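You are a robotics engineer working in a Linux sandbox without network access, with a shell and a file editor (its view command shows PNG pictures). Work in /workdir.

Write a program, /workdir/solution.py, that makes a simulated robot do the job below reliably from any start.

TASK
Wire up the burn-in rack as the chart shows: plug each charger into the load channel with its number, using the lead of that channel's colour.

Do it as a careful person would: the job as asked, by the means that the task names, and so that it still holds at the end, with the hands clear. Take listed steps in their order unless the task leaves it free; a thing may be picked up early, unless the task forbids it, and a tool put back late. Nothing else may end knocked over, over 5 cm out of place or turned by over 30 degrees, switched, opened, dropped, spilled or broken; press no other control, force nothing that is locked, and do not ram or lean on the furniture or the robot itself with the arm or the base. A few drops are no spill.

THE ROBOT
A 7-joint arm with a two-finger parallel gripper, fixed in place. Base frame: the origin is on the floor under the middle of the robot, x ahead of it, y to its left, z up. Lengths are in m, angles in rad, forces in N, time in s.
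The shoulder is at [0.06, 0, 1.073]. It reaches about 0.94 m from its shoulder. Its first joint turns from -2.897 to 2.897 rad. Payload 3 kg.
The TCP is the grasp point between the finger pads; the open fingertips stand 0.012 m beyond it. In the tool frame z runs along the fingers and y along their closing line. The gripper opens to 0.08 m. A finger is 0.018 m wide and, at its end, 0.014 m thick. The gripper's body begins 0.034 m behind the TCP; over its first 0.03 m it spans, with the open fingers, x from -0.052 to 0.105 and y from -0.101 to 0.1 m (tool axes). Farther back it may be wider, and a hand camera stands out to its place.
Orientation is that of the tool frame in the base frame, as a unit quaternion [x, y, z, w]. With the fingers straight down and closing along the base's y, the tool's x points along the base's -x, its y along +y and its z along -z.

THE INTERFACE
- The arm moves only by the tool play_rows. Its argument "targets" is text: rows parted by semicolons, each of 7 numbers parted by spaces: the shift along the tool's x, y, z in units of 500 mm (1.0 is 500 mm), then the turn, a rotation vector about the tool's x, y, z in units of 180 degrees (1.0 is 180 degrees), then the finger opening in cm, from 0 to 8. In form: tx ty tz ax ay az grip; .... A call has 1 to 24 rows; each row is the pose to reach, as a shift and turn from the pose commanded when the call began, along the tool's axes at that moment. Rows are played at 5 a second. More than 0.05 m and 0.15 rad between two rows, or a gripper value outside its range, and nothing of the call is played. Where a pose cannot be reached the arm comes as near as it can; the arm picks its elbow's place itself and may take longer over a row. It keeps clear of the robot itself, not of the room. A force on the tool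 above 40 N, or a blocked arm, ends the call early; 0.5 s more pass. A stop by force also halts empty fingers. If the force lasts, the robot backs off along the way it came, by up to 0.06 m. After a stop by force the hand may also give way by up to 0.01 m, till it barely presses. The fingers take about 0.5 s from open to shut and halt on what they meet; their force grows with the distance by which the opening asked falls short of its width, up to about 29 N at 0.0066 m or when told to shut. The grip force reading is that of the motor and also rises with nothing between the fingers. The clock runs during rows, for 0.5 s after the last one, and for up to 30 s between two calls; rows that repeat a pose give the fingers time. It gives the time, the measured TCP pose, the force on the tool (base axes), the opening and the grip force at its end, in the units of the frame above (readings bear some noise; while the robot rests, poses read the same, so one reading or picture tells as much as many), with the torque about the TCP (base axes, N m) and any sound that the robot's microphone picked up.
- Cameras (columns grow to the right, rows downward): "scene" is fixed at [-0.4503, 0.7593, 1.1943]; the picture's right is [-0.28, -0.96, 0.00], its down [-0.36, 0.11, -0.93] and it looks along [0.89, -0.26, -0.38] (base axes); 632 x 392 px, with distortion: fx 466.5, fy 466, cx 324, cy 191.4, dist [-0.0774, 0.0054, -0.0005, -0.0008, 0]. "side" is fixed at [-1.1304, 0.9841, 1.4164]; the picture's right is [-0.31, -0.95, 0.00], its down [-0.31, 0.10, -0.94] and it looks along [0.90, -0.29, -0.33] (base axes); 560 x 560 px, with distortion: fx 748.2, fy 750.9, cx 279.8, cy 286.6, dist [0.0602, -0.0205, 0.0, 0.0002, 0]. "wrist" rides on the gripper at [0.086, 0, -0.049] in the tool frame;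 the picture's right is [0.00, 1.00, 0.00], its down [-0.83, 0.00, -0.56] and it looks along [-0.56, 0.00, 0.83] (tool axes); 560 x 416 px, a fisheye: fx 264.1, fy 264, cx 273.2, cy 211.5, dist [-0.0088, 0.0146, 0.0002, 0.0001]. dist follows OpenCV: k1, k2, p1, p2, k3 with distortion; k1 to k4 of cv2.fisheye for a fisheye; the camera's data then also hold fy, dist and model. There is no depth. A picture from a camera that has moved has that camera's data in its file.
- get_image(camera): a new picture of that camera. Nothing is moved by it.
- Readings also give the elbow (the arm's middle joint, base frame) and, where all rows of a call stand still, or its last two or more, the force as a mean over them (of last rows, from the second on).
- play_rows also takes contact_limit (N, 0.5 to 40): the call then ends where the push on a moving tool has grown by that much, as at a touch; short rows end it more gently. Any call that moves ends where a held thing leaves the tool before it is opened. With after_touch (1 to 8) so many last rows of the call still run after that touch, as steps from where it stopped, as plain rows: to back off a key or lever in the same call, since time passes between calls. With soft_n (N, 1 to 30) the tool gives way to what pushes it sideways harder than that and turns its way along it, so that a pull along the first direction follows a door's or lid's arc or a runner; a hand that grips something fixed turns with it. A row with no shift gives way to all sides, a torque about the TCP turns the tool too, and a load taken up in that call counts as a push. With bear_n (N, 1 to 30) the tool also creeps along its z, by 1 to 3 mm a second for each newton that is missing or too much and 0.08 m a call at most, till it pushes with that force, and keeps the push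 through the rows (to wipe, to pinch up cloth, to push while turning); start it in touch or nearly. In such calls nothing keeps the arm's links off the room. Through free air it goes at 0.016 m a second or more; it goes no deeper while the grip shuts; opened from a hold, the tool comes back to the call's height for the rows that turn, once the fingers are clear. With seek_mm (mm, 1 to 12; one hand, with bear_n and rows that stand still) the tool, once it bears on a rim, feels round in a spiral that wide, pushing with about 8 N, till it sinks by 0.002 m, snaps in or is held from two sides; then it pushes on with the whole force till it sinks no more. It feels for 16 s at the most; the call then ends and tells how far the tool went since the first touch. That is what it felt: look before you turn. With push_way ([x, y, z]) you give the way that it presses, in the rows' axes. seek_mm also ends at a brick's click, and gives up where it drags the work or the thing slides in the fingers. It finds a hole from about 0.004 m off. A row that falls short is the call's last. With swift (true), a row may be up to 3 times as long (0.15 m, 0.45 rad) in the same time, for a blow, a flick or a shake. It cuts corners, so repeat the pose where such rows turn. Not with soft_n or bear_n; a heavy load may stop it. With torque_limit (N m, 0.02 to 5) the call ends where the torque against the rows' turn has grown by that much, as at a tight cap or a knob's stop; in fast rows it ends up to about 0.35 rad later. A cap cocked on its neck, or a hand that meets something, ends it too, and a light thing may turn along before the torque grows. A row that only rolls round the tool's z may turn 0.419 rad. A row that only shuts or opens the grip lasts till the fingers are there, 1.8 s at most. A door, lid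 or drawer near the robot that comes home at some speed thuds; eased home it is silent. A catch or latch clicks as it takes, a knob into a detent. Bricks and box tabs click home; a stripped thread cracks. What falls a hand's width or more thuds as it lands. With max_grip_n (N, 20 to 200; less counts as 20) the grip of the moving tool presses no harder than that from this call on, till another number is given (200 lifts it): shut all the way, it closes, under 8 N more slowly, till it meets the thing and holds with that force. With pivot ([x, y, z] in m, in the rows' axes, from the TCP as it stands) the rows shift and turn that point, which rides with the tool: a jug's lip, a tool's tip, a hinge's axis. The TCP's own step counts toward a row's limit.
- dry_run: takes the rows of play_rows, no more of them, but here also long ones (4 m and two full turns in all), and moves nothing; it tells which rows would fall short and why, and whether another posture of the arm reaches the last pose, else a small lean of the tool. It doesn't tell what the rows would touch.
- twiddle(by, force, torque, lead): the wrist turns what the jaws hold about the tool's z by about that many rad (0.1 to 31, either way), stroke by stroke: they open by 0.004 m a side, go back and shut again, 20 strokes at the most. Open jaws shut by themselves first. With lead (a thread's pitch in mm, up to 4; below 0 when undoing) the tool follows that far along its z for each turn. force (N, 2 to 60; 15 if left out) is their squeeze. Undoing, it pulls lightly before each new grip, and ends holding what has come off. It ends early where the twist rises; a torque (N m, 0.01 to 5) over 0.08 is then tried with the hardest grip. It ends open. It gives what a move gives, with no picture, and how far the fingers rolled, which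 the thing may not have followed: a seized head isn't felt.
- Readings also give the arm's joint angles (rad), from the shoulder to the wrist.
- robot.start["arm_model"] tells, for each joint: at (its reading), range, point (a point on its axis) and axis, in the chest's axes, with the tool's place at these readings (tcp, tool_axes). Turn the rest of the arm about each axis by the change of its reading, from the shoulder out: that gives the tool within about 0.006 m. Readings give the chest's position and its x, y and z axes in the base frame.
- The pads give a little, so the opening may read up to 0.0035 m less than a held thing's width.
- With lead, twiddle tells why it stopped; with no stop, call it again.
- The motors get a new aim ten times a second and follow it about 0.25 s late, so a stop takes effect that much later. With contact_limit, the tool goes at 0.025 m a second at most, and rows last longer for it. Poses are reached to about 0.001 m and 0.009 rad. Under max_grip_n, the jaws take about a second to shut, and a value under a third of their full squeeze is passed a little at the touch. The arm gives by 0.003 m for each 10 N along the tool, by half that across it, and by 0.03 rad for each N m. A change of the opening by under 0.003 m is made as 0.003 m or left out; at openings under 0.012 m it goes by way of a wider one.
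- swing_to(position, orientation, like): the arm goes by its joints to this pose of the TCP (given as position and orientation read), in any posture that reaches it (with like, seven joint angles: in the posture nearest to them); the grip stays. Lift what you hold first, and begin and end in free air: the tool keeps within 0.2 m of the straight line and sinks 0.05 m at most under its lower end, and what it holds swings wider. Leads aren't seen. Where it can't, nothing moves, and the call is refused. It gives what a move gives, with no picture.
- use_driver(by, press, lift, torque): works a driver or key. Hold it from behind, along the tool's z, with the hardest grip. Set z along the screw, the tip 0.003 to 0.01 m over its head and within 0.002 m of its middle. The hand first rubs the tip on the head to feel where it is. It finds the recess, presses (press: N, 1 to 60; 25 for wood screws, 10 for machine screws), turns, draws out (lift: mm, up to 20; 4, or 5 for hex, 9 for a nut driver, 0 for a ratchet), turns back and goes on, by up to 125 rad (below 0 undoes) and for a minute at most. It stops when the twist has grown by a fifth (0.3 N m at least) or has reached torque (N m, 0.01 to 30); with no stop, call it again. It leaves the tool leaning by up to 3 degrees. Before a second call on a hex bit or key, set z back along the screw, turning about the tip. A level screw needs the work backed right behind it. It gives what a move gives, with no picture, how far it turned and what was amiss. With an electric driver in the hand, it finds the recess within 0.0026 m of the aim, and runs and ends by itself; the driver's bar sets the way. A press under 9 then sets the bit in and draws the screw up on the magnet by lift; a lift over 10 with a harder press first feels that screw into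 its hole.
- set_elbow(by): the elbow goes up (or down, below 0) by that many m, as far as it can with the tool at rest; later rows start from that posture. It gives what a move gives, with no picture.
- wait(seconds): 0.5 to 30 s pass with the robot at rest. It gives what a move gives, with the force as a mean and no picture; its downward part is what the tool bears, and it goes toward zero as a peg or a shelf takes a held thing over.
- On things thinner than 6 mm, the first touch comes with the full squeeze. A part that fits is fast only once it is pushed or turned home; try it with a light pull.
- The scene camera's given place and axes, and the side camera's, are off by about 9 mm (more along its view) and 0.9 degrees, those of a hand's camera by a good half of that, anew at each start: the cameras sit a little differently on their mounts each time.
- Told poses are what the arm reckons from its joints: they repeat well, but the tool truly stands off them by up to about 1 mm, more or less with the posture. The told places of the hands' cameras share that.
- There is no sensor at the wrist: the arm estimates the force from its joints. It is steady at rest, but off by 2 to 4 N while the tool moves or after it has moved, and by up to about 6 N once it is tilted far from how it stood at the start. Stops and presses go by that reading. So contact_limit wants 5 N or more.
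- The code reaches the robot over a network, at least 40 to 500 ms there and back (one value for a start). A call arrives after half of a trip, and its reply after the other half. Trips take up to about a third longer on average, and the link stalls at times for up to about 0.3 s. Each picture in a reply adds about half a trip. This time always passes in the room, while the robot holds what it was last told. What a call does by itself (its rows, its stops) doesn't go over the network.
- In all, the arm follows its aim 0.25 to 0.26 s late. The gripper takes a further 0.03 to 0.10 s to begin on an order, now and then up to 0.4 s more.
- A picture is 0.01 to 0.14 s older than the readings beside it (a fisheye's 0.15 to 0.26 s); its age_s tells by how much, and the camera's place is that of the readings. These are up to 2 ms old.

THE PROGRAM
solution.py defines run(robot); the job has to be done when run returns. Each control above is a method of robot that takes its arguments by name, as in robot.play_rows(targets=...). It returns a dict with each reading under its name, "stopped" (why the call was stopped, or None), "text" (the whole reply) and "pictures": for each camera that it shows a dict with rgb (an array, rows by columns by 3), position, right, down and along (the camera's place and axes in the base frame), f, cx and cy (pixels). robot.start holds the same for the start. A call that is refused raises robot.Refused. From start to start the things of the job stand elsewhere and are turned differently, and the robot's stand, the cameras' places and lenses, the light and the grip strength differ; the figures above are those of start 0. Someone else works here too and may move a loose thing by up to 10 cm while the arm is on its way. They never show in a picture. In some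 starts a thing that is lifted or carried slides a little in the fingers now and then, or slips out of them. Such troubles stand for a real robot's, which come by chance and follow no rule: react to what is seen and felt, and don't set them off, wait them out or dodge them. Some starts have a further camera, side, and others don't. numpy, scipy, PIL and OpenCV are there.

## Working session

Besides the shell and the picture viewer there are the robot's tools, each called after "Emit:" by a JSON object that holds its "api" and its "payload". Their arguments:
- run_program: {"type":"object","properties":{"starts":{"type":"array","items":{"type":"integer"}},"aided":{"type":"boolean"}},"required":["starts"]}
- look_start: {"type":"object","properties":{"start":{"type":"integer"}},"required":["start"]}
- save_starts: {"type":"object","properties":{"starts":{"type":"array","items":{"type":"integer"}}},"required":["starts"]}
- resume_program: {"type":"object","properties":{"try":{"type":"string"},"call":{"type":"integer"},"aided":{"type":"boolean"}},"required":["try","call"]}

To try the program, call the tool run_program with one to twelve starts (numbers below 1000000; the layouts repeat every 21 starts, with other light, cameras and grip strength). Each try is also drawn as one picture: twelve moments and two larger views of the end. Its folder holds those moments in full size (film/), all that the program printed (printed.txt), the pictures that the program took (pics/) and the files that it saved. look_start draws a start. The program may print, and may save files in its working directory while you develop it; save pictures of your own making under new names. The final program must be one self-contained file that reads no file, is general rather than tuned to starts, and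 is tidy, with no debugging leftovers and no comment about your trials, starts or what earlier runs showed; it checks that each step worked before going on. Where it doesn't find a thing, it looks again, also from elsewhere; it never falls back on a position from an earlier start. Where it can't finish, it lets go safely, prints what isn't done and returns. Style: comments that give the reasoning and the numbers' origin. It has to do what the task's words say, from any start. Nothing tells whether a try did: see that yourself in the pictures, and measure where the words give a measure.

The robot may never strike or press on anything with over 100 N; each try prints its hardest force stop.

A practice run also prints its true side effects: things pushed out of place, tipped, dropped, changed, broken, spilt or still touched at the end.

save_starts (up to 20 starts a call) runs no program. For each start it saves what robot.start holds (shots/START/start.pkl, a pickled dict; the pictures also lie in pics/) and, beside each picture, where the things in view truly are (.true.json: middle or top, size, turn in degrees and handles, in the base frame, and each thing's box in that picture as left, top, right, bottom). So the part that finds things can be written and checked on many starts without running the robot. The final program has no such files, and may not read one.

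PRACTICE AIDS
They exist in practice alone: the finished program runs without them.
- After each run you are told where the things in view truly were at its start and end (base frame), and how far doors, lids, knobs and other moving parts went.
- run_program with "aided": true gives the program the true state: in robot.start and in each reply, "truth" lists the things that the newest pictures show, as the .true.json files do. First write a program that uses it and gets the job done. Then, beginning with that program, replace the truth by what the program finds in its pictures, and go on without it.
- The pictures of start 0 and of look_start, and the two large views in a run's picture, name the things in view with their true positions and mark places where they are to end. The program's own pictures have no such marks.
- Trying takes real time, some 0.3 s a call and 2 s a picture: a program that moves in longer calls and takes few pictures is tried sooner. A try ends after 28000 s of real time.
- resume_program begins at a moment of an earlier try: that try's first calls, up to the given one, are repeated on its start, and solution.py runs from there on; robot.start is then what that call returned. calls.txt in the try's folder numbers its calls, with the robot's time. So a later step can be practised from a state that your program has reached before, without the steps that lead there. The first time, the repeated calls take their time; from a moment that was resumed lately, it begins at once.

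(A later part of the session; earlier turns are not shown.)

Emit:
{"api": "run_program", "payload": {"starts": [86,96,98,126,127,128,129,130,131,132,133,134]}}

```text
start 86: the program ran to its end; ended at 65 s after 132 calls; force stops 0; side effects: none; picture: runs/039_start86/film.png
truly, at the start (base frame, m): red lead middle [0.051, 0.589, 0.742]; red flat plug middle [0.106, 0.664, 0.745], turned -49.0 degrees; red barrel plug middle [0.133, 0.634, 0.745], turned -49.0 degrees; yellow lead middle [-0.1, 0.681, 0.742]; yellow flat plug middle [-0.043, 0.756, 0.745], turned -50.0 degrees; yellow barrel plug middle [-0.017, 0.725, 0.745], turned -50.0 degrees; green lead middle [0.143, 0.431, 0.742]; green flat plug middle [0.2, 0.503, 0.745], turned -49.0 degrees; green barrel plug middle [0.227, 0.476, 0.745], turned -53.0 degrees; blue lead middle [-0.032, 0.637, 0.742]; blue flat plug middle [0.025, 0.71, 0.745], turned -50.0 degrees; blue barrel plug middle [0.051, 0.68, 0.745], turned -50.0 degrees; orange lead middle [0.261, 0.294, 0.742]; orange flat plug middle [0.325, 0.363, 0.745], turned -56.0 degrees; orange barrel plug middle [0.348, 0.33, 0.745], turned -56.0 degrees; white lead middle [0.08, 0.474, 0.742]
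truly, at the end (base frame, m): red lead middle [0.051, 0.589, 0.742]; red flat plug middle [0.106, 0.664, 0.745], turned -49.0 degrees; red barrel plug middle [0.133, 0.634, 0.745], turned -49.0 degrees; yellow lead middle [-0.1, 0.681, 0.742]; yellow flat plug middle [-0.043, 0.756, 0.745], turned -50.0 degrees; yellow barrel plug middle [-0.017, 0.725, 0.745], turned -50.0 degrees; green lead middle [0.143, 0.431, 0.742]; green flat plug middle [0.2, 0.503, 0.745], turned -49.0 degrees; green barrel plug middle [0.227, 0.476, 0.745], turned -53.0 degrees; blue lead middle [-0.032, 0.637, 0.742]; blue flat plug middle [0.025, 0.71, 0.745], turned -50.0 degrees; blue barrel plug middle [0.051, 0.68, 0.745], turned -50.0 degrees; orange lead middle [0.261, 0.294, 0.742]; orange flat plug middle [0.325, 0.363, 0.745], turned -56.0 degrees; orange barrel plug middle [0.348, 0.33, 0.745], turned -56.0 degrees; white lead middle [0.08, 0.474, 0.742]
  return _methods._mean(a, axis=axis, dtype=dtype,
  ret = ret.dtype.type(ret / rcount)
Nothing is wired: row 1 steps farther than a row can; nothing moved.
sim 65 real 117 cpu 6

start 96: the program ran to its end; ended at 1073 s after 544 calls; force stops 0; side effects: none; picture: runs/039_start96/film.png
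truly, at the start (base frame, m): red lead middle [0.176, 0.523, 0.742]; red flat plug middle [0.203, 0.612, 0.745], turned -29.0 degrees; red barrel plug middle [0.238, 0.593, 0.745], turned -29.0 degrees; yellow lead middle [0.018, 0.636, 0.742]; yellow flat plug middle [0.043, 0.726, 0.745], turned -28.0 degrees; yellow barrel plug middle [0.078, 0.708, 0.745], turned -28.0 degrees; green lead middle [0.283, 0.422, 0.742]; green flat plug middle [0.333, 0.502, 0.745], turned -45.0 degrees; green barrel plug middle [0.362, 0.474, 0.745], turned -45.0 degrees; blue lead middle [0.115, 0.563, 0.742]; blue flat plug middle [0.129, 0.655, 0.745], turned -20.0 degrees; blue barrel plug middle [0.166, 0.641, 0.745], turned -20.0 degrees; orange lead middle [0.356, 0.254, 0.742]; orange flat plug middle [0.432, 0.31, 0.745], turned -66.0 degrees; orange barrel plug middle [0.448, 0.273, 0.745], turned -66.0 degrees; white lead middle [0.236, 0.464, 0.742]
truly, at the end (base frame, m): red lead middle [0.183, 0.688, 0.785]; red flat plug middle [0.256, 0.761, 0.852], turned -45.0 degrees; red barrel plug middle [0.165, 0.709, 0.772], turned -39.0 degrees; yellow lead middle [0.215, 0.66, 0.787]; yellow flat plug middle [0.299, 0.717, 0.852], turned -45.0 degrees; yellow barrel plug middle [0.209, 0.666, 0.772], turned -45.0 degrees; green lead middle [0.26, 0.613, 0.784]; green flat plug middle [0.343, 0.674, 0.852], turned -45.0 degrees; green barrel plug middle [0.253, 0.622, 0.771], turned -42.0 degrees; blue lead middle [0.301, 0.574, 0.789]; blue flat plug middle [0.387, 0.63, 0.852], turned -45.0 degrees; blue barrel plug middle [0.297, 0.579, 0.772], turned -45.0 degrees; orange lead middle [0.346, 0.528, 0.789]; orange flat plug middle [0.431, 0.586, 0.852], turned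 -45.0 degrees; orange barrel plug middle [0.341, 0.535, 0.772], turned -44.0 degrees; white lead middle [0.39, 0.484, 0.787]
sim 1073 real 1087 cpu 45 swing [#76 plug_barrel: its barrel plug didn't go in] swing unplug unplug unplug swing move_aside swing swing press

start 98: the program ran to its end; ended at 1101 s after 600 calls; force stops 1, the hardest at 40 N; side effects: none; picture: runs/039_start98/film.png
truly, at the start (base frame, m): red lead middle [0.097, 0.378, 0.742]; red flat plug middle [0.133, 0.464, 0.745], turned -36.0 degrees; red barrel plug middle [0.167, 0.441, 0.745], turned -35.0 degrees; yellow lead middle [-0.109, 0.693, 0.742]; yellow flat plug middle [-0.041, 0.757, 0.745], turned -60.0 degrees; yellow barrel plug middle [-0.02, 0.722, 0.745], turned -60.0 degrees; green lead middle [0.209, 0.413, 0.742]; green flat plug middle [0.245, 0.499, 0.745], turned -35.0 degrees; green barrel plug middle [0.278, 0.476, 0.745], turned -35.0 degrees; blue lead middle [-0.025, 0.567, 0.742]; blue flat plug middle [0.021, 0.648, 0.745], turned -42.0 degrees; blue barrel plug middle [0.051, 0.621, 0.745], turned -42.0 degrees; orange lead middle [0.321, 0.204, 0.742]; orange flat plug middle [0.336, 0.296, 0.745], turned -22.0 degrees; orange barrel plug middle [0.374, 0.281, 0.745], turned -22.0 degrees; white lead middle [0.122, 0.459, 0.742]
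truly, at the end (base frame, m): red lead middle [0.118, 0.696, 0.783]; red flat plug middle [0.185, 0.761, 0.852], turned -45.0 degrees; red barrel plug middle [0.119, 0.695, 0.772], turned -124.0 degrees; yellow lead middle [0.157, 0.651, 0.784]; yellow flat plug middle [0.229, 0.717, 0.852], turned -45.0 degrees; yellow barrel plug middle [0.163, 0.651, 0.772], turned -45.0 degrees; green lead middle [0.195, 0.613, 0.786]; green flat plug middle [0.273, 0.674, 0.852], turned -45.0 degrees; green barrel plug middle [0.206, 0.607, 0.771], turned -45.0 degrees; blue lead middle [0.238, 0.573, 0.788]; blue flat plug middle [0.316, 0.63, 0.852], turned -45.0 degrees; blue barrel plug middle [0.25, 0.563, 0.771], turned -45.0 degrees; orange lead middle [0.288, 0.52, 0.784]; orange flat plug middle [0.36, 0.586, 0.852], turned -45.0 degrees; orange barrel plug middle [0.294, 0.519, 0.771], turned -45.0 degrees; white lead middle [0.331, 0.476, 0.783]
sim 1101 real 1189 cpu 51 swing swing swing [#250 take: its barrel plug can't be gripped] [#262 take: its barrel plug can't be gripped] unplug rehang [#386 take: its barrel plug can't be gripped] [#401 take: its barrel plug can't be gripped] unplug rehang [#470 shut_on: the fingers shut to 0.0086 m] [#487 shut_on: the fingers shut to 0.0103 m] lay_anew [#518 choose: there is no room to grip its lead] unplug swing

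start 126: the program ran to its end; ended at 875 s after 473 calls; force stops 0; side effects: none; picture: runs/039_start126/film.png
truly, at the start (base frame, m): red lead middle [0.182, 0.518, 0.742]; red flat plug middle [0.25, 0.582, 0.745], turned -59.0 degrees; red barrel plug middle [0.271, 0.548, 0.745], turned -59.0 degrees; yellow lead middle [0.147, 0.742, 0.742]; yellow flat plug middle [0.154, 0.835, 0.745], turned -17.0 degrees; yellow barrel plug middle [0.192, 0.824, 0.745], turned -17.0 degrees; green lead middle [0.352, 0.425, 0.742]; green flat plug middle [0.401, 0.505, 0.745], turned -44.0 degrees; green barrel plug middle [0.43, 0.477, 0.745], turned -44.0 degrees; blue lead middle [0.124, 0.698, 0.744]; blue flat plug middle [0.214, 0.735, 0.745], turned -77.0 degrees; blue barrel plug middle [0.207, 0.71, 0.745], turned -62.0 degrees; orange lead middle [0.516, 0.226, 0.742]; orange flat plug middle [0.511, 0.32, 0.745], turned -10.0 degrees; orange barrel plug middle [0.551, 0.313, 0.745], turned -10.0 degrees; white lead middle [0.297, 0.492, 0.742]
truly, at the end (base frame, m): red lead middle [0.255, 0.704, 0.793]; red flat plug middle [0.33, 0.773, 0.852], turned -45.0 degrees; red barrel plug middle [0.26, 0.694, 0.773], turned -42.0 degrees; yellow lead middle [0.291, 0.677, 0.79]; yellow flat plug middle [0.374, 0.729, 0.852], turned -45.0 degrees; yellow barrel plug middle [0.304, 0.651, 0.772], turned -45.0 degrees; green lead middle [0.343, 0.611, 0.791]; green flat plug middle [0.418, 0.686, 0.852], turned -45.0 degrees; green barrel plug middle [0.348, 0.606, 0.772], turned -43.0 degrees; blue lead middle [0.38, 0.584, 0.792]; blue flat plug middle [0.462, 0.642, 0.852], turned -45.0 degrees; blue barrel plug middle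 [0.392, 0.563, 0.772], turned -45.0 degrees; orange lead middle [0.429, 0.525, 0.789]; orange flat plug middle [0.506, 0.598, 0.852], turned -45.0 degrees; orange barrel plug middle [0.436, 0.519, 0.772], turned -45.0 degrees; white lead middle [0.475, 0.484, 0.792]
sim 875 real 952 cpu 38 swing move_aside drag drag drag swing

start 127: the program ran to its end; ended at 871 s after 470 calls; force stops 0; side effects: none; picture: runs/039_start127/film.png
truly, at the start (base frame, m): red lead middle [0.575, 0.299, 0.742]; red flat plug middle [0.663, 0.33, 0.745], turned -83.0 degrees; red barrel plug middle [0.668, 0.29, 0.745], turned -83.0 degrees; yellow lead middle [0.655, 0.534, 0.742]; yellow flat plug middle [0.748, 0.548, 0.745], turned -94.0 degrees; yellow barrel plug middle [0.745, 0.508, 0.745], turned -94.0 degrees; green lead middle [0.569, 0.115, 0.744]; green flat plug middle [0.652, 0.156, 0.745], turned -76.0 degrees; green barrel plug middle [0.662, 0.122, 0.746], turned -74.0 degrees; blue lead middle [0.531, 0.438, 0.742]; blue flat plug middle [0.624, 0.445, 0.745], turned -98.0 degrees; blue barrel plug middle [0.618, 0.406, 0.745], turned -98.0 degrees; orange lead middle [0.59, -0.044, 0.742]; orange flat plug middle [0.677, -0.01, 0.745], turned -81.0 degrees; orange barrel plug middle [0.683, -0.05, 0.745], turned -81.0 degrees; white lead middle [0.592, 0.238, 0.742]
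truly, at the end (base frame, m): red lead middle [0.717, 0.421, 0.795]; red flat plug middle [0.819, 0.407, 0.852], turned -90.0 degrees; red barrel plug middle [0.713, 0.418, 0.773], turned -87.0 degrees; yellow lead middle [0.724, 0.383, 0.793]; yellow flat plug middle [0.819, 0.345, 0.852], turned -90.0 degrees; yellow barrel plug middle [0.714, 0.357, 0.772], turned -90.0 degrees; green lead middle [0.713, 0.297, 0.789]; green flat plug middle [0.819, 0.283, 0.852], turned -90.0 degrees; green barrel plug middle [0.714, 0.295, 0.772], turned -89.0 degrees; blue lead middle [0.715, 0.238, 0.792]; blue flat plug middle [0.819, 0.221, 0.852], turned -90.0 degrees; blue barrel plug middle [0.715, 0.233, 0.772], turned -90.0 degrees; orange lead middle [0.718, 0.172, 0.794]; orange flat plug middle [0.819, 0.159, 0.852], turned -90.0 degrees; orange barrel plug middle [0.714, 0.17, 0.772], turned -88.0 degrees; white lead middle [0.725, 0.136, 0.793]
sim 871 real 953 cpu 44 swing move_aside move_aside swing swing drag

start 128: the program ran to its end; ended at 942 s after 444 calls; force stops 0; side effects: none; picture: runs/039_start128/film.png
truly, at the start (base frame, m): red lead middle [0.051, 0.589, 0.742]; red flat plug middle [0.106, 0.664, 0.745], turned -49.0 degrees; red barrel plug middle [0.133, 0.634, 0.745], turned -49.0 degrees; yellow lead middle [-0.1, 0.681, 0.742]; yellow flat plug middle [-0.043, 0.756, 0.745], turned -50.0 degrees; yellow barrel plug middle [-0.017, 0.725, 0.745], turned -50.0 degrees; green lead middle [0.143, 0.431, 0.742]; green flat plug middle [0.2, 0.503, 0.745], turned -49.0 degrees; green barrel plug middle [0.227, 0.476, 0.745], turned -53.0 degrees; blue lead middle [-0.032, 0.637, 0.742]; blue flat plug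 middle [0.025, 0.71, 0.745], turned -50.0 degrees; blue barrel plug middle [0.051, 0.68, 0.745], turned -50.0 degrees; orange lead middle [0.261, 0.294, 0.742]; orange flat plug middle [0.325, 0.363, 0.745], turned -56.0 degrees; orange barrel plug middle [0.348, 0.33, 0.745], turned -56.0 degrees; white lead middle [0.08, 0.474, 0.742]
truly, at the end (base frame, m): red lead middle [0.091, 0.727, 0.785]; red flat plug middle [0.15, 0.796, 0.852], turned -45.0 degrees; red barrel plug middle [0.084, 0.729, 0.772], turned -62.0 degrees; yellow lead middle [0.11, 0.713, 0.791]; yellow flat plug middle [0.194, 0.753, 0.852], turned -45.0 degrees; yellow barrel plug middle [0.128, 0.686, 0.772], turned -45.0 degrees; green lead middle [0.164, 0.644, 0.784]; green flat plug middle [0.237, 0.709, 0.852], turned -45.0 degrees; green barrel plug middle [0.171, 0.642, 0.772], turned -45.0 degrees; blue lead middle [0.216, 0.595, 0.782]; blue flat plug middle [0.281, 0.665, 0.852], turned -45.0 degrees; blue barrel plug middle [0.215, 0.598, 0.772], turned -33.0 degrees; orange lead middle [0.254, 0.555, 0.782]; orange flat plug middle [0.325, 0.621, 0.852], turned -45.0 degrees; orange barrel plug middle [0.259, 0.555, 0.772], turned -45.0 degrees; white lead middle [0.298, 0.515, 0.789]
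sim 942 real 979 cpu 40 swing move_aside swing swing press

start 129: the program ran to its end; ended at 1276 s after 618 calls; force stops 0; side effects: none; picture: runs/039_start129/film.png
truly, at the start (base frame, m): red lead middle [0.46, 0.274, 0.742]; red flat plug middle [0.551, 0.295, 0.745], turned -89.0 degrees; red barrel plug middle [0.552, 0.255, 0.745], turned -89.0 degrees; yellow lead middle [0.612, 0.515, 0.742]; yellow flat plug middle [0.705, 0.524, 0.745], turned -97.0 degrees; yellow barrel plug middle [0.701, 0.484, 0.745], turned -97.0 degrees; green lead middle [0.466, 0.069, 0.743]; green flat plug middle [0.561, 0.095, 0.745], turned -88.0 degrees; green barrel plug middle [0.553, 0.057, 0.746], turned -82.0 degrees; blue lead middle [0.458, 0.388, 0.742]; blue flat plug middle [0.551, 0.394, 0.745], turned -99.0 degrees; blue barrel plug middle [0.545, 0.354, 0.745], turned -99.0 degrees; orange lead middle [0.393, -0.094, 0.742]; orange flat plug middle [0.481, -0.061, 0.745], turned -83.0 degrees; orange barrel plug middle [0.487, -0.101, 0.745], turned -83.0 degrees; white lead middle [0.477, 0.188, 0.742]
truly, at the end (base frame, m): red lead middle [0.624, 0.375, 0.786]; red flat plug middle [0.724, 0.377, 0.852], turned -90.0 degrees; red barrel plug middle [0.625, 0.357, 0.772], turned -90.0 degrees; yellow lead middle [0.623, 0.311, 0.786]; yellow flat plug middle [0.725, 0.315, 0.852], turned -90.0 degrees; yellow barrel plug middle [0.625, 0.295, 0.772], turned -90.0 degrees; green lead middle [0.62, 0.24, 0.784]; green flat plug middle [0.725, 0.253, 0.852], turned -90.0 degrees; green barrel plug middle [0.625, 0.233, 0.772], turned -90.0 degrees; blue lead middle [0.624, 0.19, 0.787]; blue flat plug middle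 [0.725, 0.191, 0.852], turned -90.0 degrees; blue barrel plug middle [0.625, 0.171, 0.772], turned -90.0 degrees; orange lead middle [0.623, 0.126, 0.786]; orange flat plug middle [0.725, 0.129, 0.852], turned -90.0 degrees; orange barrel plug middle [0.625, 0.109, 0.772], turned -90.0 degrees; white lead middle [0.624, 0.055, 0.786]
sim 1276 real 1217 cpu 50 swing swing move_aside move_aside swing drag [#329 look_for: its flat plug isn't in sight] [#347 shut_on: the fingers shut to 0.0191 m] swing [#367 shut_on: the fingers shut to 0.0000 m] swing drag drag drag [#559 plug_barrel: its barrel plug didn't go in] unplug rehang

start 130: the program ran to its end; ended at 909 s after 516 calls; force stops 0; side effects: none; picture: runs/039_start130/film.png
truly, at the start (base frame, m): red lead middle [0.125, 0.553, 0.744]; red flat plug middle [0.203, 0.603, 0.745], turned -69.0 degrees; red barrel plug middle [0.218, 0.566, 0.745], turned -68.0 degrees; yellow lead middle [-0.003, 0.691, 0.742]; yellow flat plug middle [0.068, 0.753, 0.745], turned -62.0 degrees; yellow barrel plug middle [0.087, 0.717, 0.745], turned -62.0 degrees; green lead middle [0.243, 0.403, 0.742]; green flat plug middle [0.295, 0.482, 0.745], turned -46.0 degrees; green barrel plug middle [0.323, 0.453, 0.745], turned -46.0 degrees; blue lead middle [0.087, 0.589, 0.743]; blue flat plug middle [0.14, 0.664, 0.745], turned -47.0 degrees; blue barrel plug middle [0.167, 0.639, 0.746], turned -50.0 degrees; orange lead middle [0.358, 0.258, 0.742]; orange flat plug middle [0.436, 0.311, 0.745], turned -68.0 degrees; orange barrel plug middle [0.451, 0.274, 0.745], turned -68.0 degrees; white lead middle [0.187, 0.447, 0.742]
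truly, at the end (base frame, m): red lead middle [0.178, 0.701, 0.788]; red flat plug middle [0.256, 0.761, 0.852], turned -45.0 degrees; red barrel plug middle [0.189, 0.683, 0.771], turned -45.0 degrees; yellow lead middle [0.225, 0.645, 0.788]; yellow flat plug middle [0.299, 0.717, 0.852], turned -45.0 degrees; yellow barrel plug middle [0.233, 0.639, 0.772], turned -45.0 degrees; green lead middle [0.267, 0.604, 0.788]; green flat plug middle [0.343, 0.674, 0.852], turned -45.0 degrees; green barrel plug middle [0.277, 0.595, 0.772], turned -45.0 degrees; blue lead middle [0.322, 0.551, 0.783]; blue flat plug middle [0.387, 0.63, 0.852], turned -45.0 degrees; blue barrel plug middle [0.321, 0.551, 0.772], turned -44.0 degrees; orange lead middle [0.356, 0.513, 0.787]; orange flat plug middle [0.431, 0.586, 0.852], turned -45.0 degrees; orange barrel plug middle [0.365, 0.508, 0.771], turned -45.0 degrees; white lead middle [0.399, 0.471, 0.788]
sim 909 real 997 cpu 54 swing swing [#38 shut_on: the fingers didn't get down] move_aside move_aside move_aside swing drag

start 131: the program ran to its end; ended at 830 s after 468 calls; force stops 0; side effects: none; picture: runs/039_start131/film.png
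truly, at the start (base frame, m): red lead middle [0.133, 0.554, 0.742]; red flat plug middle [0.207, 0.61, 0.745], turned -65.0 degrees; red barrel plug middle [0.224, 0.574, 0.745], turned -64.0 degrees; yellow lead middle [0.03, 0.725, 0.742]; yellow flat plug middle [0.084, 0.802, 0.745], turned -48.0 degrees; yellow barrel plug middle [0.111, 0.772, 0.745], turned -48.0 degrees; green lead middle [0.255, 0.41, 0.744]; green flat plug middle [0.321, 0.478, 0.745], turned -55.0 degrees; green barrel plug middle [0.341, 0.445, 0.745], turned -57.0 degrees; blue lead middle [0.086, 0.544, 0.744]; blue flat plug middle [0.107, 0.634, 0.745], turned -25.0 degrees; blue barrel plug middle [0.145, 0.617, 0.746], turned -26.0 degrees; orange lead middle [0.379, 0.241, 0.742]; orange flat plug middle [0.435, 0.316, 0.745], turned -48.0 degrees; orange barrel plug middle [0.461, 0.286, 0.745], turned -50.0 degrees; white lead middle [0.216, 0.442, 0.742]
truly, at the end (base frame, m): red lead middle [0.191, 0.693, 0.781]; red flat plug middle [0.256, 0.761, 0.852], turned -45.0 degrees; red barrel plug middle [0.189, 0.695, 0.771], turned 18.0 degrees; yellow lead middle [0.226, 0.654, 0.785]; yellow flat plug middle [0.299, 0.717, 0.852], turned -45.0 degrees; yellow barrel plug middle [0.233, 0.651, 0.772], turned -45.0 degrees; green lead middle [0.271, 0.608, 0.784]; green flat plug middle [0.343, 0.674, 0.852], turned -45.0 degrees; green barrel plug middle [0.277, 0.607, 0.772], turned -45.0 degrees; blue lead middle [0.326, 0.561, 0.787]; blue flat plug middle [0.387, 0.63, 0.852], turned -45.0 degrees; blue barrel plug middle [0.321, 0.563, 0.772], turned -176.0 degrees; orange lead middle [0.35, 0.545, 0.788]; orange flat plug middle [0.431, 0.586, 0.852], turned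 -45.0 degrees; orange barrel plug middle [0.365, 0.519, 0.772], turned -45.0 degrees; white lead middle [0.413, 0.471, 0.785]
sim 830 real 966 cpu 40 swing swing move_aside swing swing press press

start 132: the program ran to its end; ended at 950 s after 464 calls; force stops 0; side effects: none; picture: runs/039_start132/film.png
truly, at the start (base frame, m): red lead middle [0.078, 0.474, 0.742]; red flat plug middle [0.143, 0.541, 0.745], turned -56.0 degrees; red barrel plug middle [0.165, 0.508, 0.745], turned -56.0 degrees; yellow lead middle [-0.022, 0.67, 0.742]; yellow flat plug middle [0.017, 0.754, 0.745], turned -38.0 degrees; yellow barrel plug middle [0.049, 0.73, 0.745], turned -38.0 degrees; green lead middle [0.291, 0.341, 0.742]; green flat plug middle [0.289, 0.435, 0.745], turned -12.0 degrees; green barrel plug middle [0.329, 0.427, 0.745], turned -11.0 degrees; blue lead middle [0.019, 0.521, 0.742]; blue flat plug middle [0.071, 0.598, 0.745], turned -46.0 degrees; blue barrel plug middle [0.099, 0.57, 0.745], turned -46.0 degrees; orange lead middle [0.351, 0.268, 0.742]; orange flat plug middle [0.431, 0.314, 0.745], turned -72.0 degrees; orange barrel plug middle [0.446, 0.277, 0.745], turned -74.0 degrees; white lead middle [0.201, 0.424, 0.742]
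truly, at the end (base frame, m): red lead middle [0.146, 0.664, 0.786]; red flat plug middle [0.221, 0.726, 0.852], turned -45.0 degrees; red barrel plug middle [0.154, 0.659, 0.772], turned -45.0 degrees; yellow lead middle [0.193, 0.616, 0.784]; yellow flat plug middle [0.264, 0.682, 0.852], turned -45.0 degrees; yellow barrel plug middle [0.198, 0.615, 0.772], turned -45.0 degrees; green lead middle [0.237, 0.572, 0.782]; green flat plug middle [0.308, 0.638, 0.852], turned -45.0 degrees; green barrel plug middle [0.242, 0.572, 0.772], turned -45.0 degrees; blue lead middle [0.275, 0.536, 0.788]; blue flat plug middle [0.352, 0.594, 0.852], turned -45.0 degrees; blue barrel plug middle [0.286, 0.528, 0.772], turned -44.0 degrees; orange lead middle [0.326, 0.483, 0.784]; orange flat plug middle [0.396, 0.55, 0.852], turned -45.0 degrees; orange barrel plug middle [0.33, 0.484, 0.772], turned -44.0 degrees; white lead middle [0.369, 0.439, 0.782]
sim 950 real 986 cpu 39 swing swing move_aside swing swing drag swing swing swing

start 133: the program ran to its end; ended at 874 s after 447 calls; force stops 0; side effects: none; picture: runs/039_start133/film.png
truly, at the start (base frame, m): red lead middle [0.139, 0.536, 0.743]; red flat plug middle [0.206, 0.599, 0.745], turned -58.0 degrees; red barrel plug middle [0.227, 0.567, 0.745], turned -60.0 degrees; yellow lead middle [0.059, 0.677, 0.742]; yellow flat plug middle [0.108, 0.757, 0.745], turned -44.0 degrees; yellow barrel plug middle [0.137, 0.73, 0.745], turned -44.0 degrees; green lead middle [0.312, 0.454, 0.742]; green flat plug middle [0.352, 0.539, 0.745], turned -37.0 degrees; green barrel plug middle [0.384, 0.514, 0.745], turned -37.0 degrees; blue lead middle [0.118, 0.555, 0.743]; blue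 flat plug middle [0.134, 0.641, 0.745], turned -29.0 degrees; blue barrel plug middle [0.178, 0.633, 0.745], turned -29.0 degrees; orange lead middle [0.434, 0.279, 0.742]; orange flat plug middle [0.48, 0.36, 0.745], turned -42.0 degrees; orange barrel plug middle [0.51, 0.334, 0.745], turned -42.0 degrees; white lead middle [0.244, 0.521, 0.742]
truly, at the end (base frame, m): red lead middle [0.219, 0.734, 0.79]; red flat plug middle [0.291, 0.796, 0.852], turned -45.0 degrees; red barrel plug middle [0.225, 0.726, 0.772], turned -44.0 degrees; yellow lead middle [0.252, 0.708, 0.789]; yellow flat plug middle [0.335, 0.753, 0.852], turned -45.0 degrees; yellow barrel plug middle [0.268, 0.682, 0.771], turned -46.0 degrees; green lead middle [0.306, 0.643, 0.79]; green flat plug middle [0.379, 0.709, 0.852], turned -45.0 degrees; green barrel plug middle [0.311, 0.637, 0.772], turned -45.0 degrees; blue lead middle [0.336, 0.62, 0.792]; blue flat plug middle [0.423, 0.665, 0.852], turned -45.0 degrees; blue barrel plug middle [0.354, 0.592, 0.772], turned -46.0 degrees; orange lead middle [0.391, 0.55, 0.788]; orange flat plug middle [0.467, 0.621, 0.852], turned -45.0 degrees; orange barrel plug middle [0.397, 0.548, 0.772], turned -46.0 degrees; white lead middle [0.435, 0.51, 0.791]
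sim 874 real 981 cpu 39 swing swing [#182 plug_flat: the hand was stopped, or lost what it held] swing drag

start 134: the program ran to its end; ended at 1282 s after 625 calls; force stops 1, the hardest at 40 N; side effects: none; picture: runs/039_start134/film.png
truly, at the start (base frame, m): red lead middle [0.231, 0.369, 0.743]; red flat plug middle [0.225, 0.462, 0.745], turned -9.0 degrees; red barrel plug middle [0.265, 0.455, 0.746], turned -9.0 degrees; yellow lead middle [0.169, 0.658, 0.742]; yellow flat plug middle [0.182, 0.751, 0.745], turned -20.0 degrees; yellow barrel plug middle [0.219, 0.737, 0.745], turned -20.0 degrees; green lead middle [0.343, 0.319, 0.742]; green flat plug middle [0.399, 0.394, 0.745], turned -49.0 degrees; green barrel plug middle [0.425, 0.364, 0.745], turned -49.0 degrees; blue lead middle [0.082, 0.498, 0.742]; blue flat plug middle [0.162, 0.546, 0.745], turned -72.0 degrees; blue barrel plug middle [0.175, 0.508, 0.745], turned -72.0 degrees; orange lead middle [0.435, 0.197, 0.742]; orange flat plug middle [0.495, 0.268, 0.745], turned -53.0 degrees; orange barrel plug middle [0.52, 0.236, 0.745], turned -53.0 degrees; white lead middle [0.271, 0.412, 0.744]
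truly, at the end (base frame, m): red lead middle [0.258, 0.616, 0.79]; red flat plug middle [0.327, 0.69, 0.852], turned -45.0 degrees; red barrel plug middle [0.254, 0.612, 0.772], turned -48.0 degrees; yellow lead middle [0.283, 0.599, 0.79]; yellow flat plug middle [0.37, 0.647, 0.852], turned -48.0 degrees; yellow barrel plug middle [0.299, 0.569, 0.772], turned -44.0 degrees; green lead middle [0.336, 0.529, 0.789]; green flat plug middle [0.414, 0.603, 0.852], turned -45.0 degrees; green barrel plug middle [0.344, 0.526, 0.772], turned -43.0 degrees; blue lead middle [0.379, 0.491, 0.789]; blue flat plug middle [0.458, 0.559, 0.852], turned -45.0 degrees; blue barrel plug middle [0.388, 0.483, 0.771], turned -44.0 degrees; orange lead middle [0.425, 0.444, 0.788]; orange flat plug middle [0.502, 0.515, 0.852], turned -45.0 degrees; orange barrel plug middle [0.432, 0.439, 0.772], turned -44.0 degrees; white lead middle [0.49, 0.365, 0.818]
sim 1282 real 1399 cpu 49 swing swing move_aside swing [#209 plug_flat: the hand was stopped, or lost what it held] unplug [#384 plug_barrel: its barrel plug didn't go in] [#429 plug_barrel: its barrel plug didn't go in] unplug rehang unplug swing press press
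```

```bash
cd /workdir; cut -c1-260 runs/039_start86/log.txt | head -50; tail -5 runs/039_start86/calls.txt | cut -c1-300; wc -l runs/039_start86/calls.txt
```

```text
 #1 t3 10 at [-68.9, -334.9, 335.7] miss 199.0 h-0.49 t-0.00 q7 0.83 F [-2.3, -1.3, 0.7] w 0.0799  Q [0.36, -1.31, 1.11, 2.33, 1.06, 1.71] out of reach, approached as far as the arm can: row 3 (row 3: the arm would meet the robot's body; short by 0.012 m and 0
 look w000 [-0.0689, -0.3342, 0.3359] t 2.6
 #3 t5 11 at [-149.9, -213.3, 254.8] miss 160.9 h-0.26 t0.05 q7 0.41 F [-2.2, 1.1, -0.1] w 0.0799  Q [-0.13, -1.51, 1.33, 2.05, 1.37, 1.71] out of reach, approached as far as the arm can: row 5 (row 5: the arm would meet the robot's body; short by 0.012 m and 
 look w001 [-0.1504, -0.2132, 0.2552] t 4.8
 #5 t6 9 at [-150.1, -213.7, 255.0] miss 257.0 h-0.26 t0.05 q7 0.41 F [-2.3, 0.8, -0.1] w 0.0799  Q [-0.13, -1.51, 1.33, 2.06, 1.38, 1.71] out of reach, approached as far as the arm can: row 1 (row 1: the arm would meet the robot's body; short by 0.037 m and 0
 look w002 [-0.1506, -0.2134, 0.2553] t 5.8
 #7 t7 12 at [-150.1, -213.7, 255.0] miss 198.9 h-0.26 t0.05 q7 0.41 F [-2.3, 0.8, -0.1] w 0.0799  Q [-0.13, -1.51, 1.33, 2.06, 1.38, 1.71] out of reach, approached as far as the arm can: row 1 (row 1: the arm would meet the robot's body; short by 0.02 m and 0
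 look w003 [-0.1506, -0.2134, 0.2553] t 6.7
 #9 t8 8 at [-150.1, -213.7, 255.0] miss 208.4 h-0.26 t0.05 q7 0.41 F [-2.3, 1.0, 0.1] w 0.0799  Q [-0.13, -1.51, 1.33, 2.06, 1.38, 1.71] out of reach, approached as far as the arm can: row 1 (row 1: the arm would meet the robot's body; short by 0.035 m and 0.
 look w004 [-0.1506, -0.2134, 0.2553] t 7.6
 #11 t8 9 at [-150.1, -213.7, 255.0] miss 277.1 h-0.26 t0.05 q7 0.41 F [-2.3, 0.8, 0.0] w 0.0799  Q [-0.13, -1.51, 1.33, 2.06, 1.38, 1.71] out of reach, approached as far as the arm can: row 1 (row 1: the arm would meet the robot's body; short by 0.04 m and 0.
 look w005 [-0.1506, -0.2134, 0.2553] t 8.5
 #13 t10 10 at [-150.1, -213.7, 255.0] miss 296.0 h-0.26 t0.05 q7 0.41 F [-2.4, 1.0, 0.1] w 0.0799  Q [-0.13, -1.51, 1.33, 2.06, 1.38, 1.71] out of reach, approached as far as the arm can: row 1 (row 1: the arm would meet the robot's body; short by 0.037 m and
 look w006 [-0.1506, -0.2134, 0.2553] t 9.5
 #15 t10 12 at [-150.1, -213.7, 255.0] miss 379.6 h-0.26 t0.05 q7 0.41 F [-2.3, 0.8, 0.0] w 0.0799  Q [-0.13, -1.51, 1.33, 2.06, 1.38, 1.71] out of reach, approached as far as the arm can: row 1 (row 1: the arm would meet the robot's body; short by 0.038 m and
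 look w007 [-0.1506, -0.2134, 0.2553] t 10.4
 #17 t11 12 at [-139.9, -209.7, 252.9] miss 371.1 h-0.25 t0.05 q7 0.37 F [-3.0, 0.1, 2.1] w 0.0799  Q [-0.14, -1.54, 1.31, 2.08, 1.4, 1.73] out of reach, approached as far as the arm can: row 1 (row 1: the arm would meet the robot's body; short by 0.026 m and 
 look w008 [-0.1399, -0.2095, 0.2529] t 11.3
 edges 9 0 0 bank [0.0, 0.0, 0.0, 0.0]
 #19 t13 5 at [-139.9, -209.7, 252.9] miss 162.5 h-0.25 t0.05 q7 0.37 F [-3.1, 0.4, 2.2] w 0.0799  Q [-0.14, -1.54, 1.31, 2.08, 1.4, 1.73] out of reach, approached as far as the arm can: row 1 (row 1: the arm would meet the robot's body; short by 0.032 m and 0
 #20 t14 7 at [-150.9, -232.0, 252.9] miss 181.0 h-0.23 t0.05 q7 0.37 F [-3.1, 0.2, 2.1] w 0.0799  Q [-0.14, -1.54, 1.31, 2.08, 1.4, 1.73] out of reach, approached as far as the arm can: row 1 (row 1: the arm would meet the robot's body; short by 0.036 m and 0
 look w009 [-0.1509, -0.2318, 0.253] t 13.6
 #22 t15 7 at [-156.2, -216.8, 252.9] miss 161.1 h-0.25 t0.05 q7 0.37 F [-3.0, 0.2, 2.1] w 0.0799  Q [-0.14, -1.54, 1.31, 2.08, 1.4, 1.73] out of reach, approached as far as the arm can: row 1 (row 1: the arm would meet the robot's body; short by 0.032 m and 0
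 look w010 [-0.1562, -0.2166, 0.253] t 14.6
 #24 t16 9 at [-156.2, -216.8, 252.9] miss 259.5 h-0.25 t0.05 q7 0.37 F [-3.3, 0.4, 2.2] w 0.0799  Q [-0.14, -1.54, 1.31, 2.08, 1.4, 1.73] out of reach, approached as far as the arm can: row 1 (row 1: the arm would meet the robot's body; short by 0.037 m and 0
 look w011 [-0.1562, -0.2166, 0.253] t 15.5
 #26 t16 12 at [-156.2, -216.8, 252.9] miss 202.4 h-0.25 t0.05 q7 0.37 F [-3.1, 0.4, 2.1] w 0.0799  Q [-0.14, -1.54, 1.31, 2.08, 1.4, 1.73] out of reach, approached as far as the arm can: row 1 (row 1: the arm would meet the robot's body; short by 0.02 m and 0
 look w012 [-0.1562, -0.2166, 0.253] t 16.4
 #28 t17 8 at [-156.2, -216.8, 252.9] miss 214.3 h-0.25 t0.05 q7 0.37 F [-3.0, 0.5, 2.0] w 0.0799  Q [-0.14, -1.54, 1.31, 2.08, 1.4, 1.73] out of reach, approached as far as the arm can: row 1 (row 1: the arm would meet the robot's body; short by 0.036 m and 0
 look w013 [-0.1562, -0.2166, 0.253] t 17.3
 #30 t18 10 at [-156.2, -216.8, 252.9] miss 280.9 h-0.25 t0.05 q7 0.37 F [-3.0, 0.3, 2.1] w 0.0799  Q [-0.14, -1.54, 1.31, 2.08, 1.4, 1.73] out of reach, approached as far as the arm can: row 1 (row 1: the arm would meet the robot's body; short by 0.035 m and 
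 look w014 [-0.1562, -0.2166, 0.253] t 18.2
 #32 t19 10 at [-156.2, -216.8, 252.9] miss 301.6 h-0.25 t0.05 q7 0.37 F [-3.0, 0.4, 2.2] w 0.0799  Q [-0.14, -1.54, 1.31, 2.08, 1.4, 1.73] out of reach, approached as far as the arm can: row 1 (row 1: the arm would meet the robot's body; short by 0.038 m and 
 look w015 [-0.1562, -0.2166, 0.253] t 19.2
 #34 t20 12 at [-156.2, -216.8, 252.9] miss 385.5 h-0.25 t0.05 q7 0.37 F [-2.8, 0.4, 2.1] w 0.0799  Q [-0.14, -1.54, 1.31, 2.08, 1.4, 1.73] out of reach, approached as far as the arm can: row 1 (row 1: the arm would meet the robot's body; short by 0.039 m and 
 look w016 [-0.1562, -0.2166, 0.253] t 20.1
 #36 t21 12 at [-156.2, -216.8, 252.9] miss 388.5 h-0.25 t0.05 q7 0.37 F [-3.2, 0.4, 2.1] w 0.0799  Q [-0.14, -1.54, 1.31, 2.08, 1.4, 1.73] out of reach, approached as far as the arm can: row 1 (row 1: the arm would meet the robot's body; short by 0.039 m and 
 look w017 [-0.1562, -0.2166, 0.253] t 21.0
 edges 9 0 0 bank [0.0, 0.0, 0.0, 0.0]
 #38 t22 5 at [-156.2, -216.8, 252.9] miss 179.2 h-0.25 t0.05 q7 0.37 F [-3.1, 0.3, 2.2] w 0.0799  Q [-0.14, -1.54, 1.31, 2.08, 1.4, 1.73] out of reach, approached as far as the arm can: row 1 (row 1: the arm would meet the robot's body; short by 0.036 m and 0
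 #39 t23 7 at [-149.1, -209.7, 252.9] miss 170.5 h-0.25 t0.05 q7 0.37 F [-3.2, 0.5, 2.1] w 0.0799  Q [-0.14, -1.54, 1.31, 2.08, 1.4, 1.73] out of reach, approached as far as the arm can: row 1 (row 1: the arm would meet the robot's body; short by 0.034 m and 0
 look w018 [-0.1491, -0.2095, 0.253] t 23.2
 #41 t24 7 at [-156.2, -216.8, 252.9] miss 161.1 h-0.25 t0.05 q7 0.37 F [-3.2, 0.2, 2.0] w 0.0799  Q [-0.14, -1.54, 1.31, 2.08, 1.4, 1.73] out of reach, approached as far as the arm can: row 1 (row 1: the arm would meet the robot's body; short by 0.032 m and 0
 look w019 [-0.1562, -0.2166, 0.253] t 24.2
 #43 t25 9 at [-156.2, -216.8, 252.9] miss 259.5 h-0.25 t0.05 q7 0.37 F [-3.1, 0.3, 2.3] w 0.0799  Q [-0.14, -1.54, 1.31, 2.08, 1.4, 1.73] out of reach, approached as far as the arm can: row 1 (row 1: the arm would meet the robot's body; short by 0.037 m and 0
 look w020 [-0.1562, -0.2166, 0.253] t 25.1
 #45 t26 12 at [-156.2, -216.8, 252.9] miss 202.4 h-0.25 t0.05 q7 0.37 F [-3.1, 0.4, 2.2] w 0.0799  Q [-0.14, -1.54, 1.31, 2.08, 1.4, 1.73] out of reach, approached as far as the arm can: row 1 (row 1: the arm would meet the robot's body; short by 0.02 m and 0
 look w021 [-0.1562, -0.2166, 0.253] t 26.0
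 #47 t27 8 at [-156.2, -216.8, 252.9] miss 214.3 h-0.25 t0.05 q7 0.37 F [-3.2, 0.4, 2.1] w 0.0799  Q [-0.14, -1.54, 1.31, 2.08, 1.4, 1.73] out of reach, approached as far as the arm can: row 1 (row 1: the arm would meet the robot's body; short by 0.036 m and 0
 look w022 [-0.1562, -0.2166, 0.253] t 26.9
117 62.1 s get_image
118 63.0 s play_rows
119 63.0 s get_image
120 64.3 s play_rows
121 65.1 s play_rows
121 runs/039_start86/calls.txt
```

```bash
cd /workdir; python3 fin3.py runs/039_start{96,98,126,127,128,129,130,131,132,133,134}
```

```text
(no output)
```

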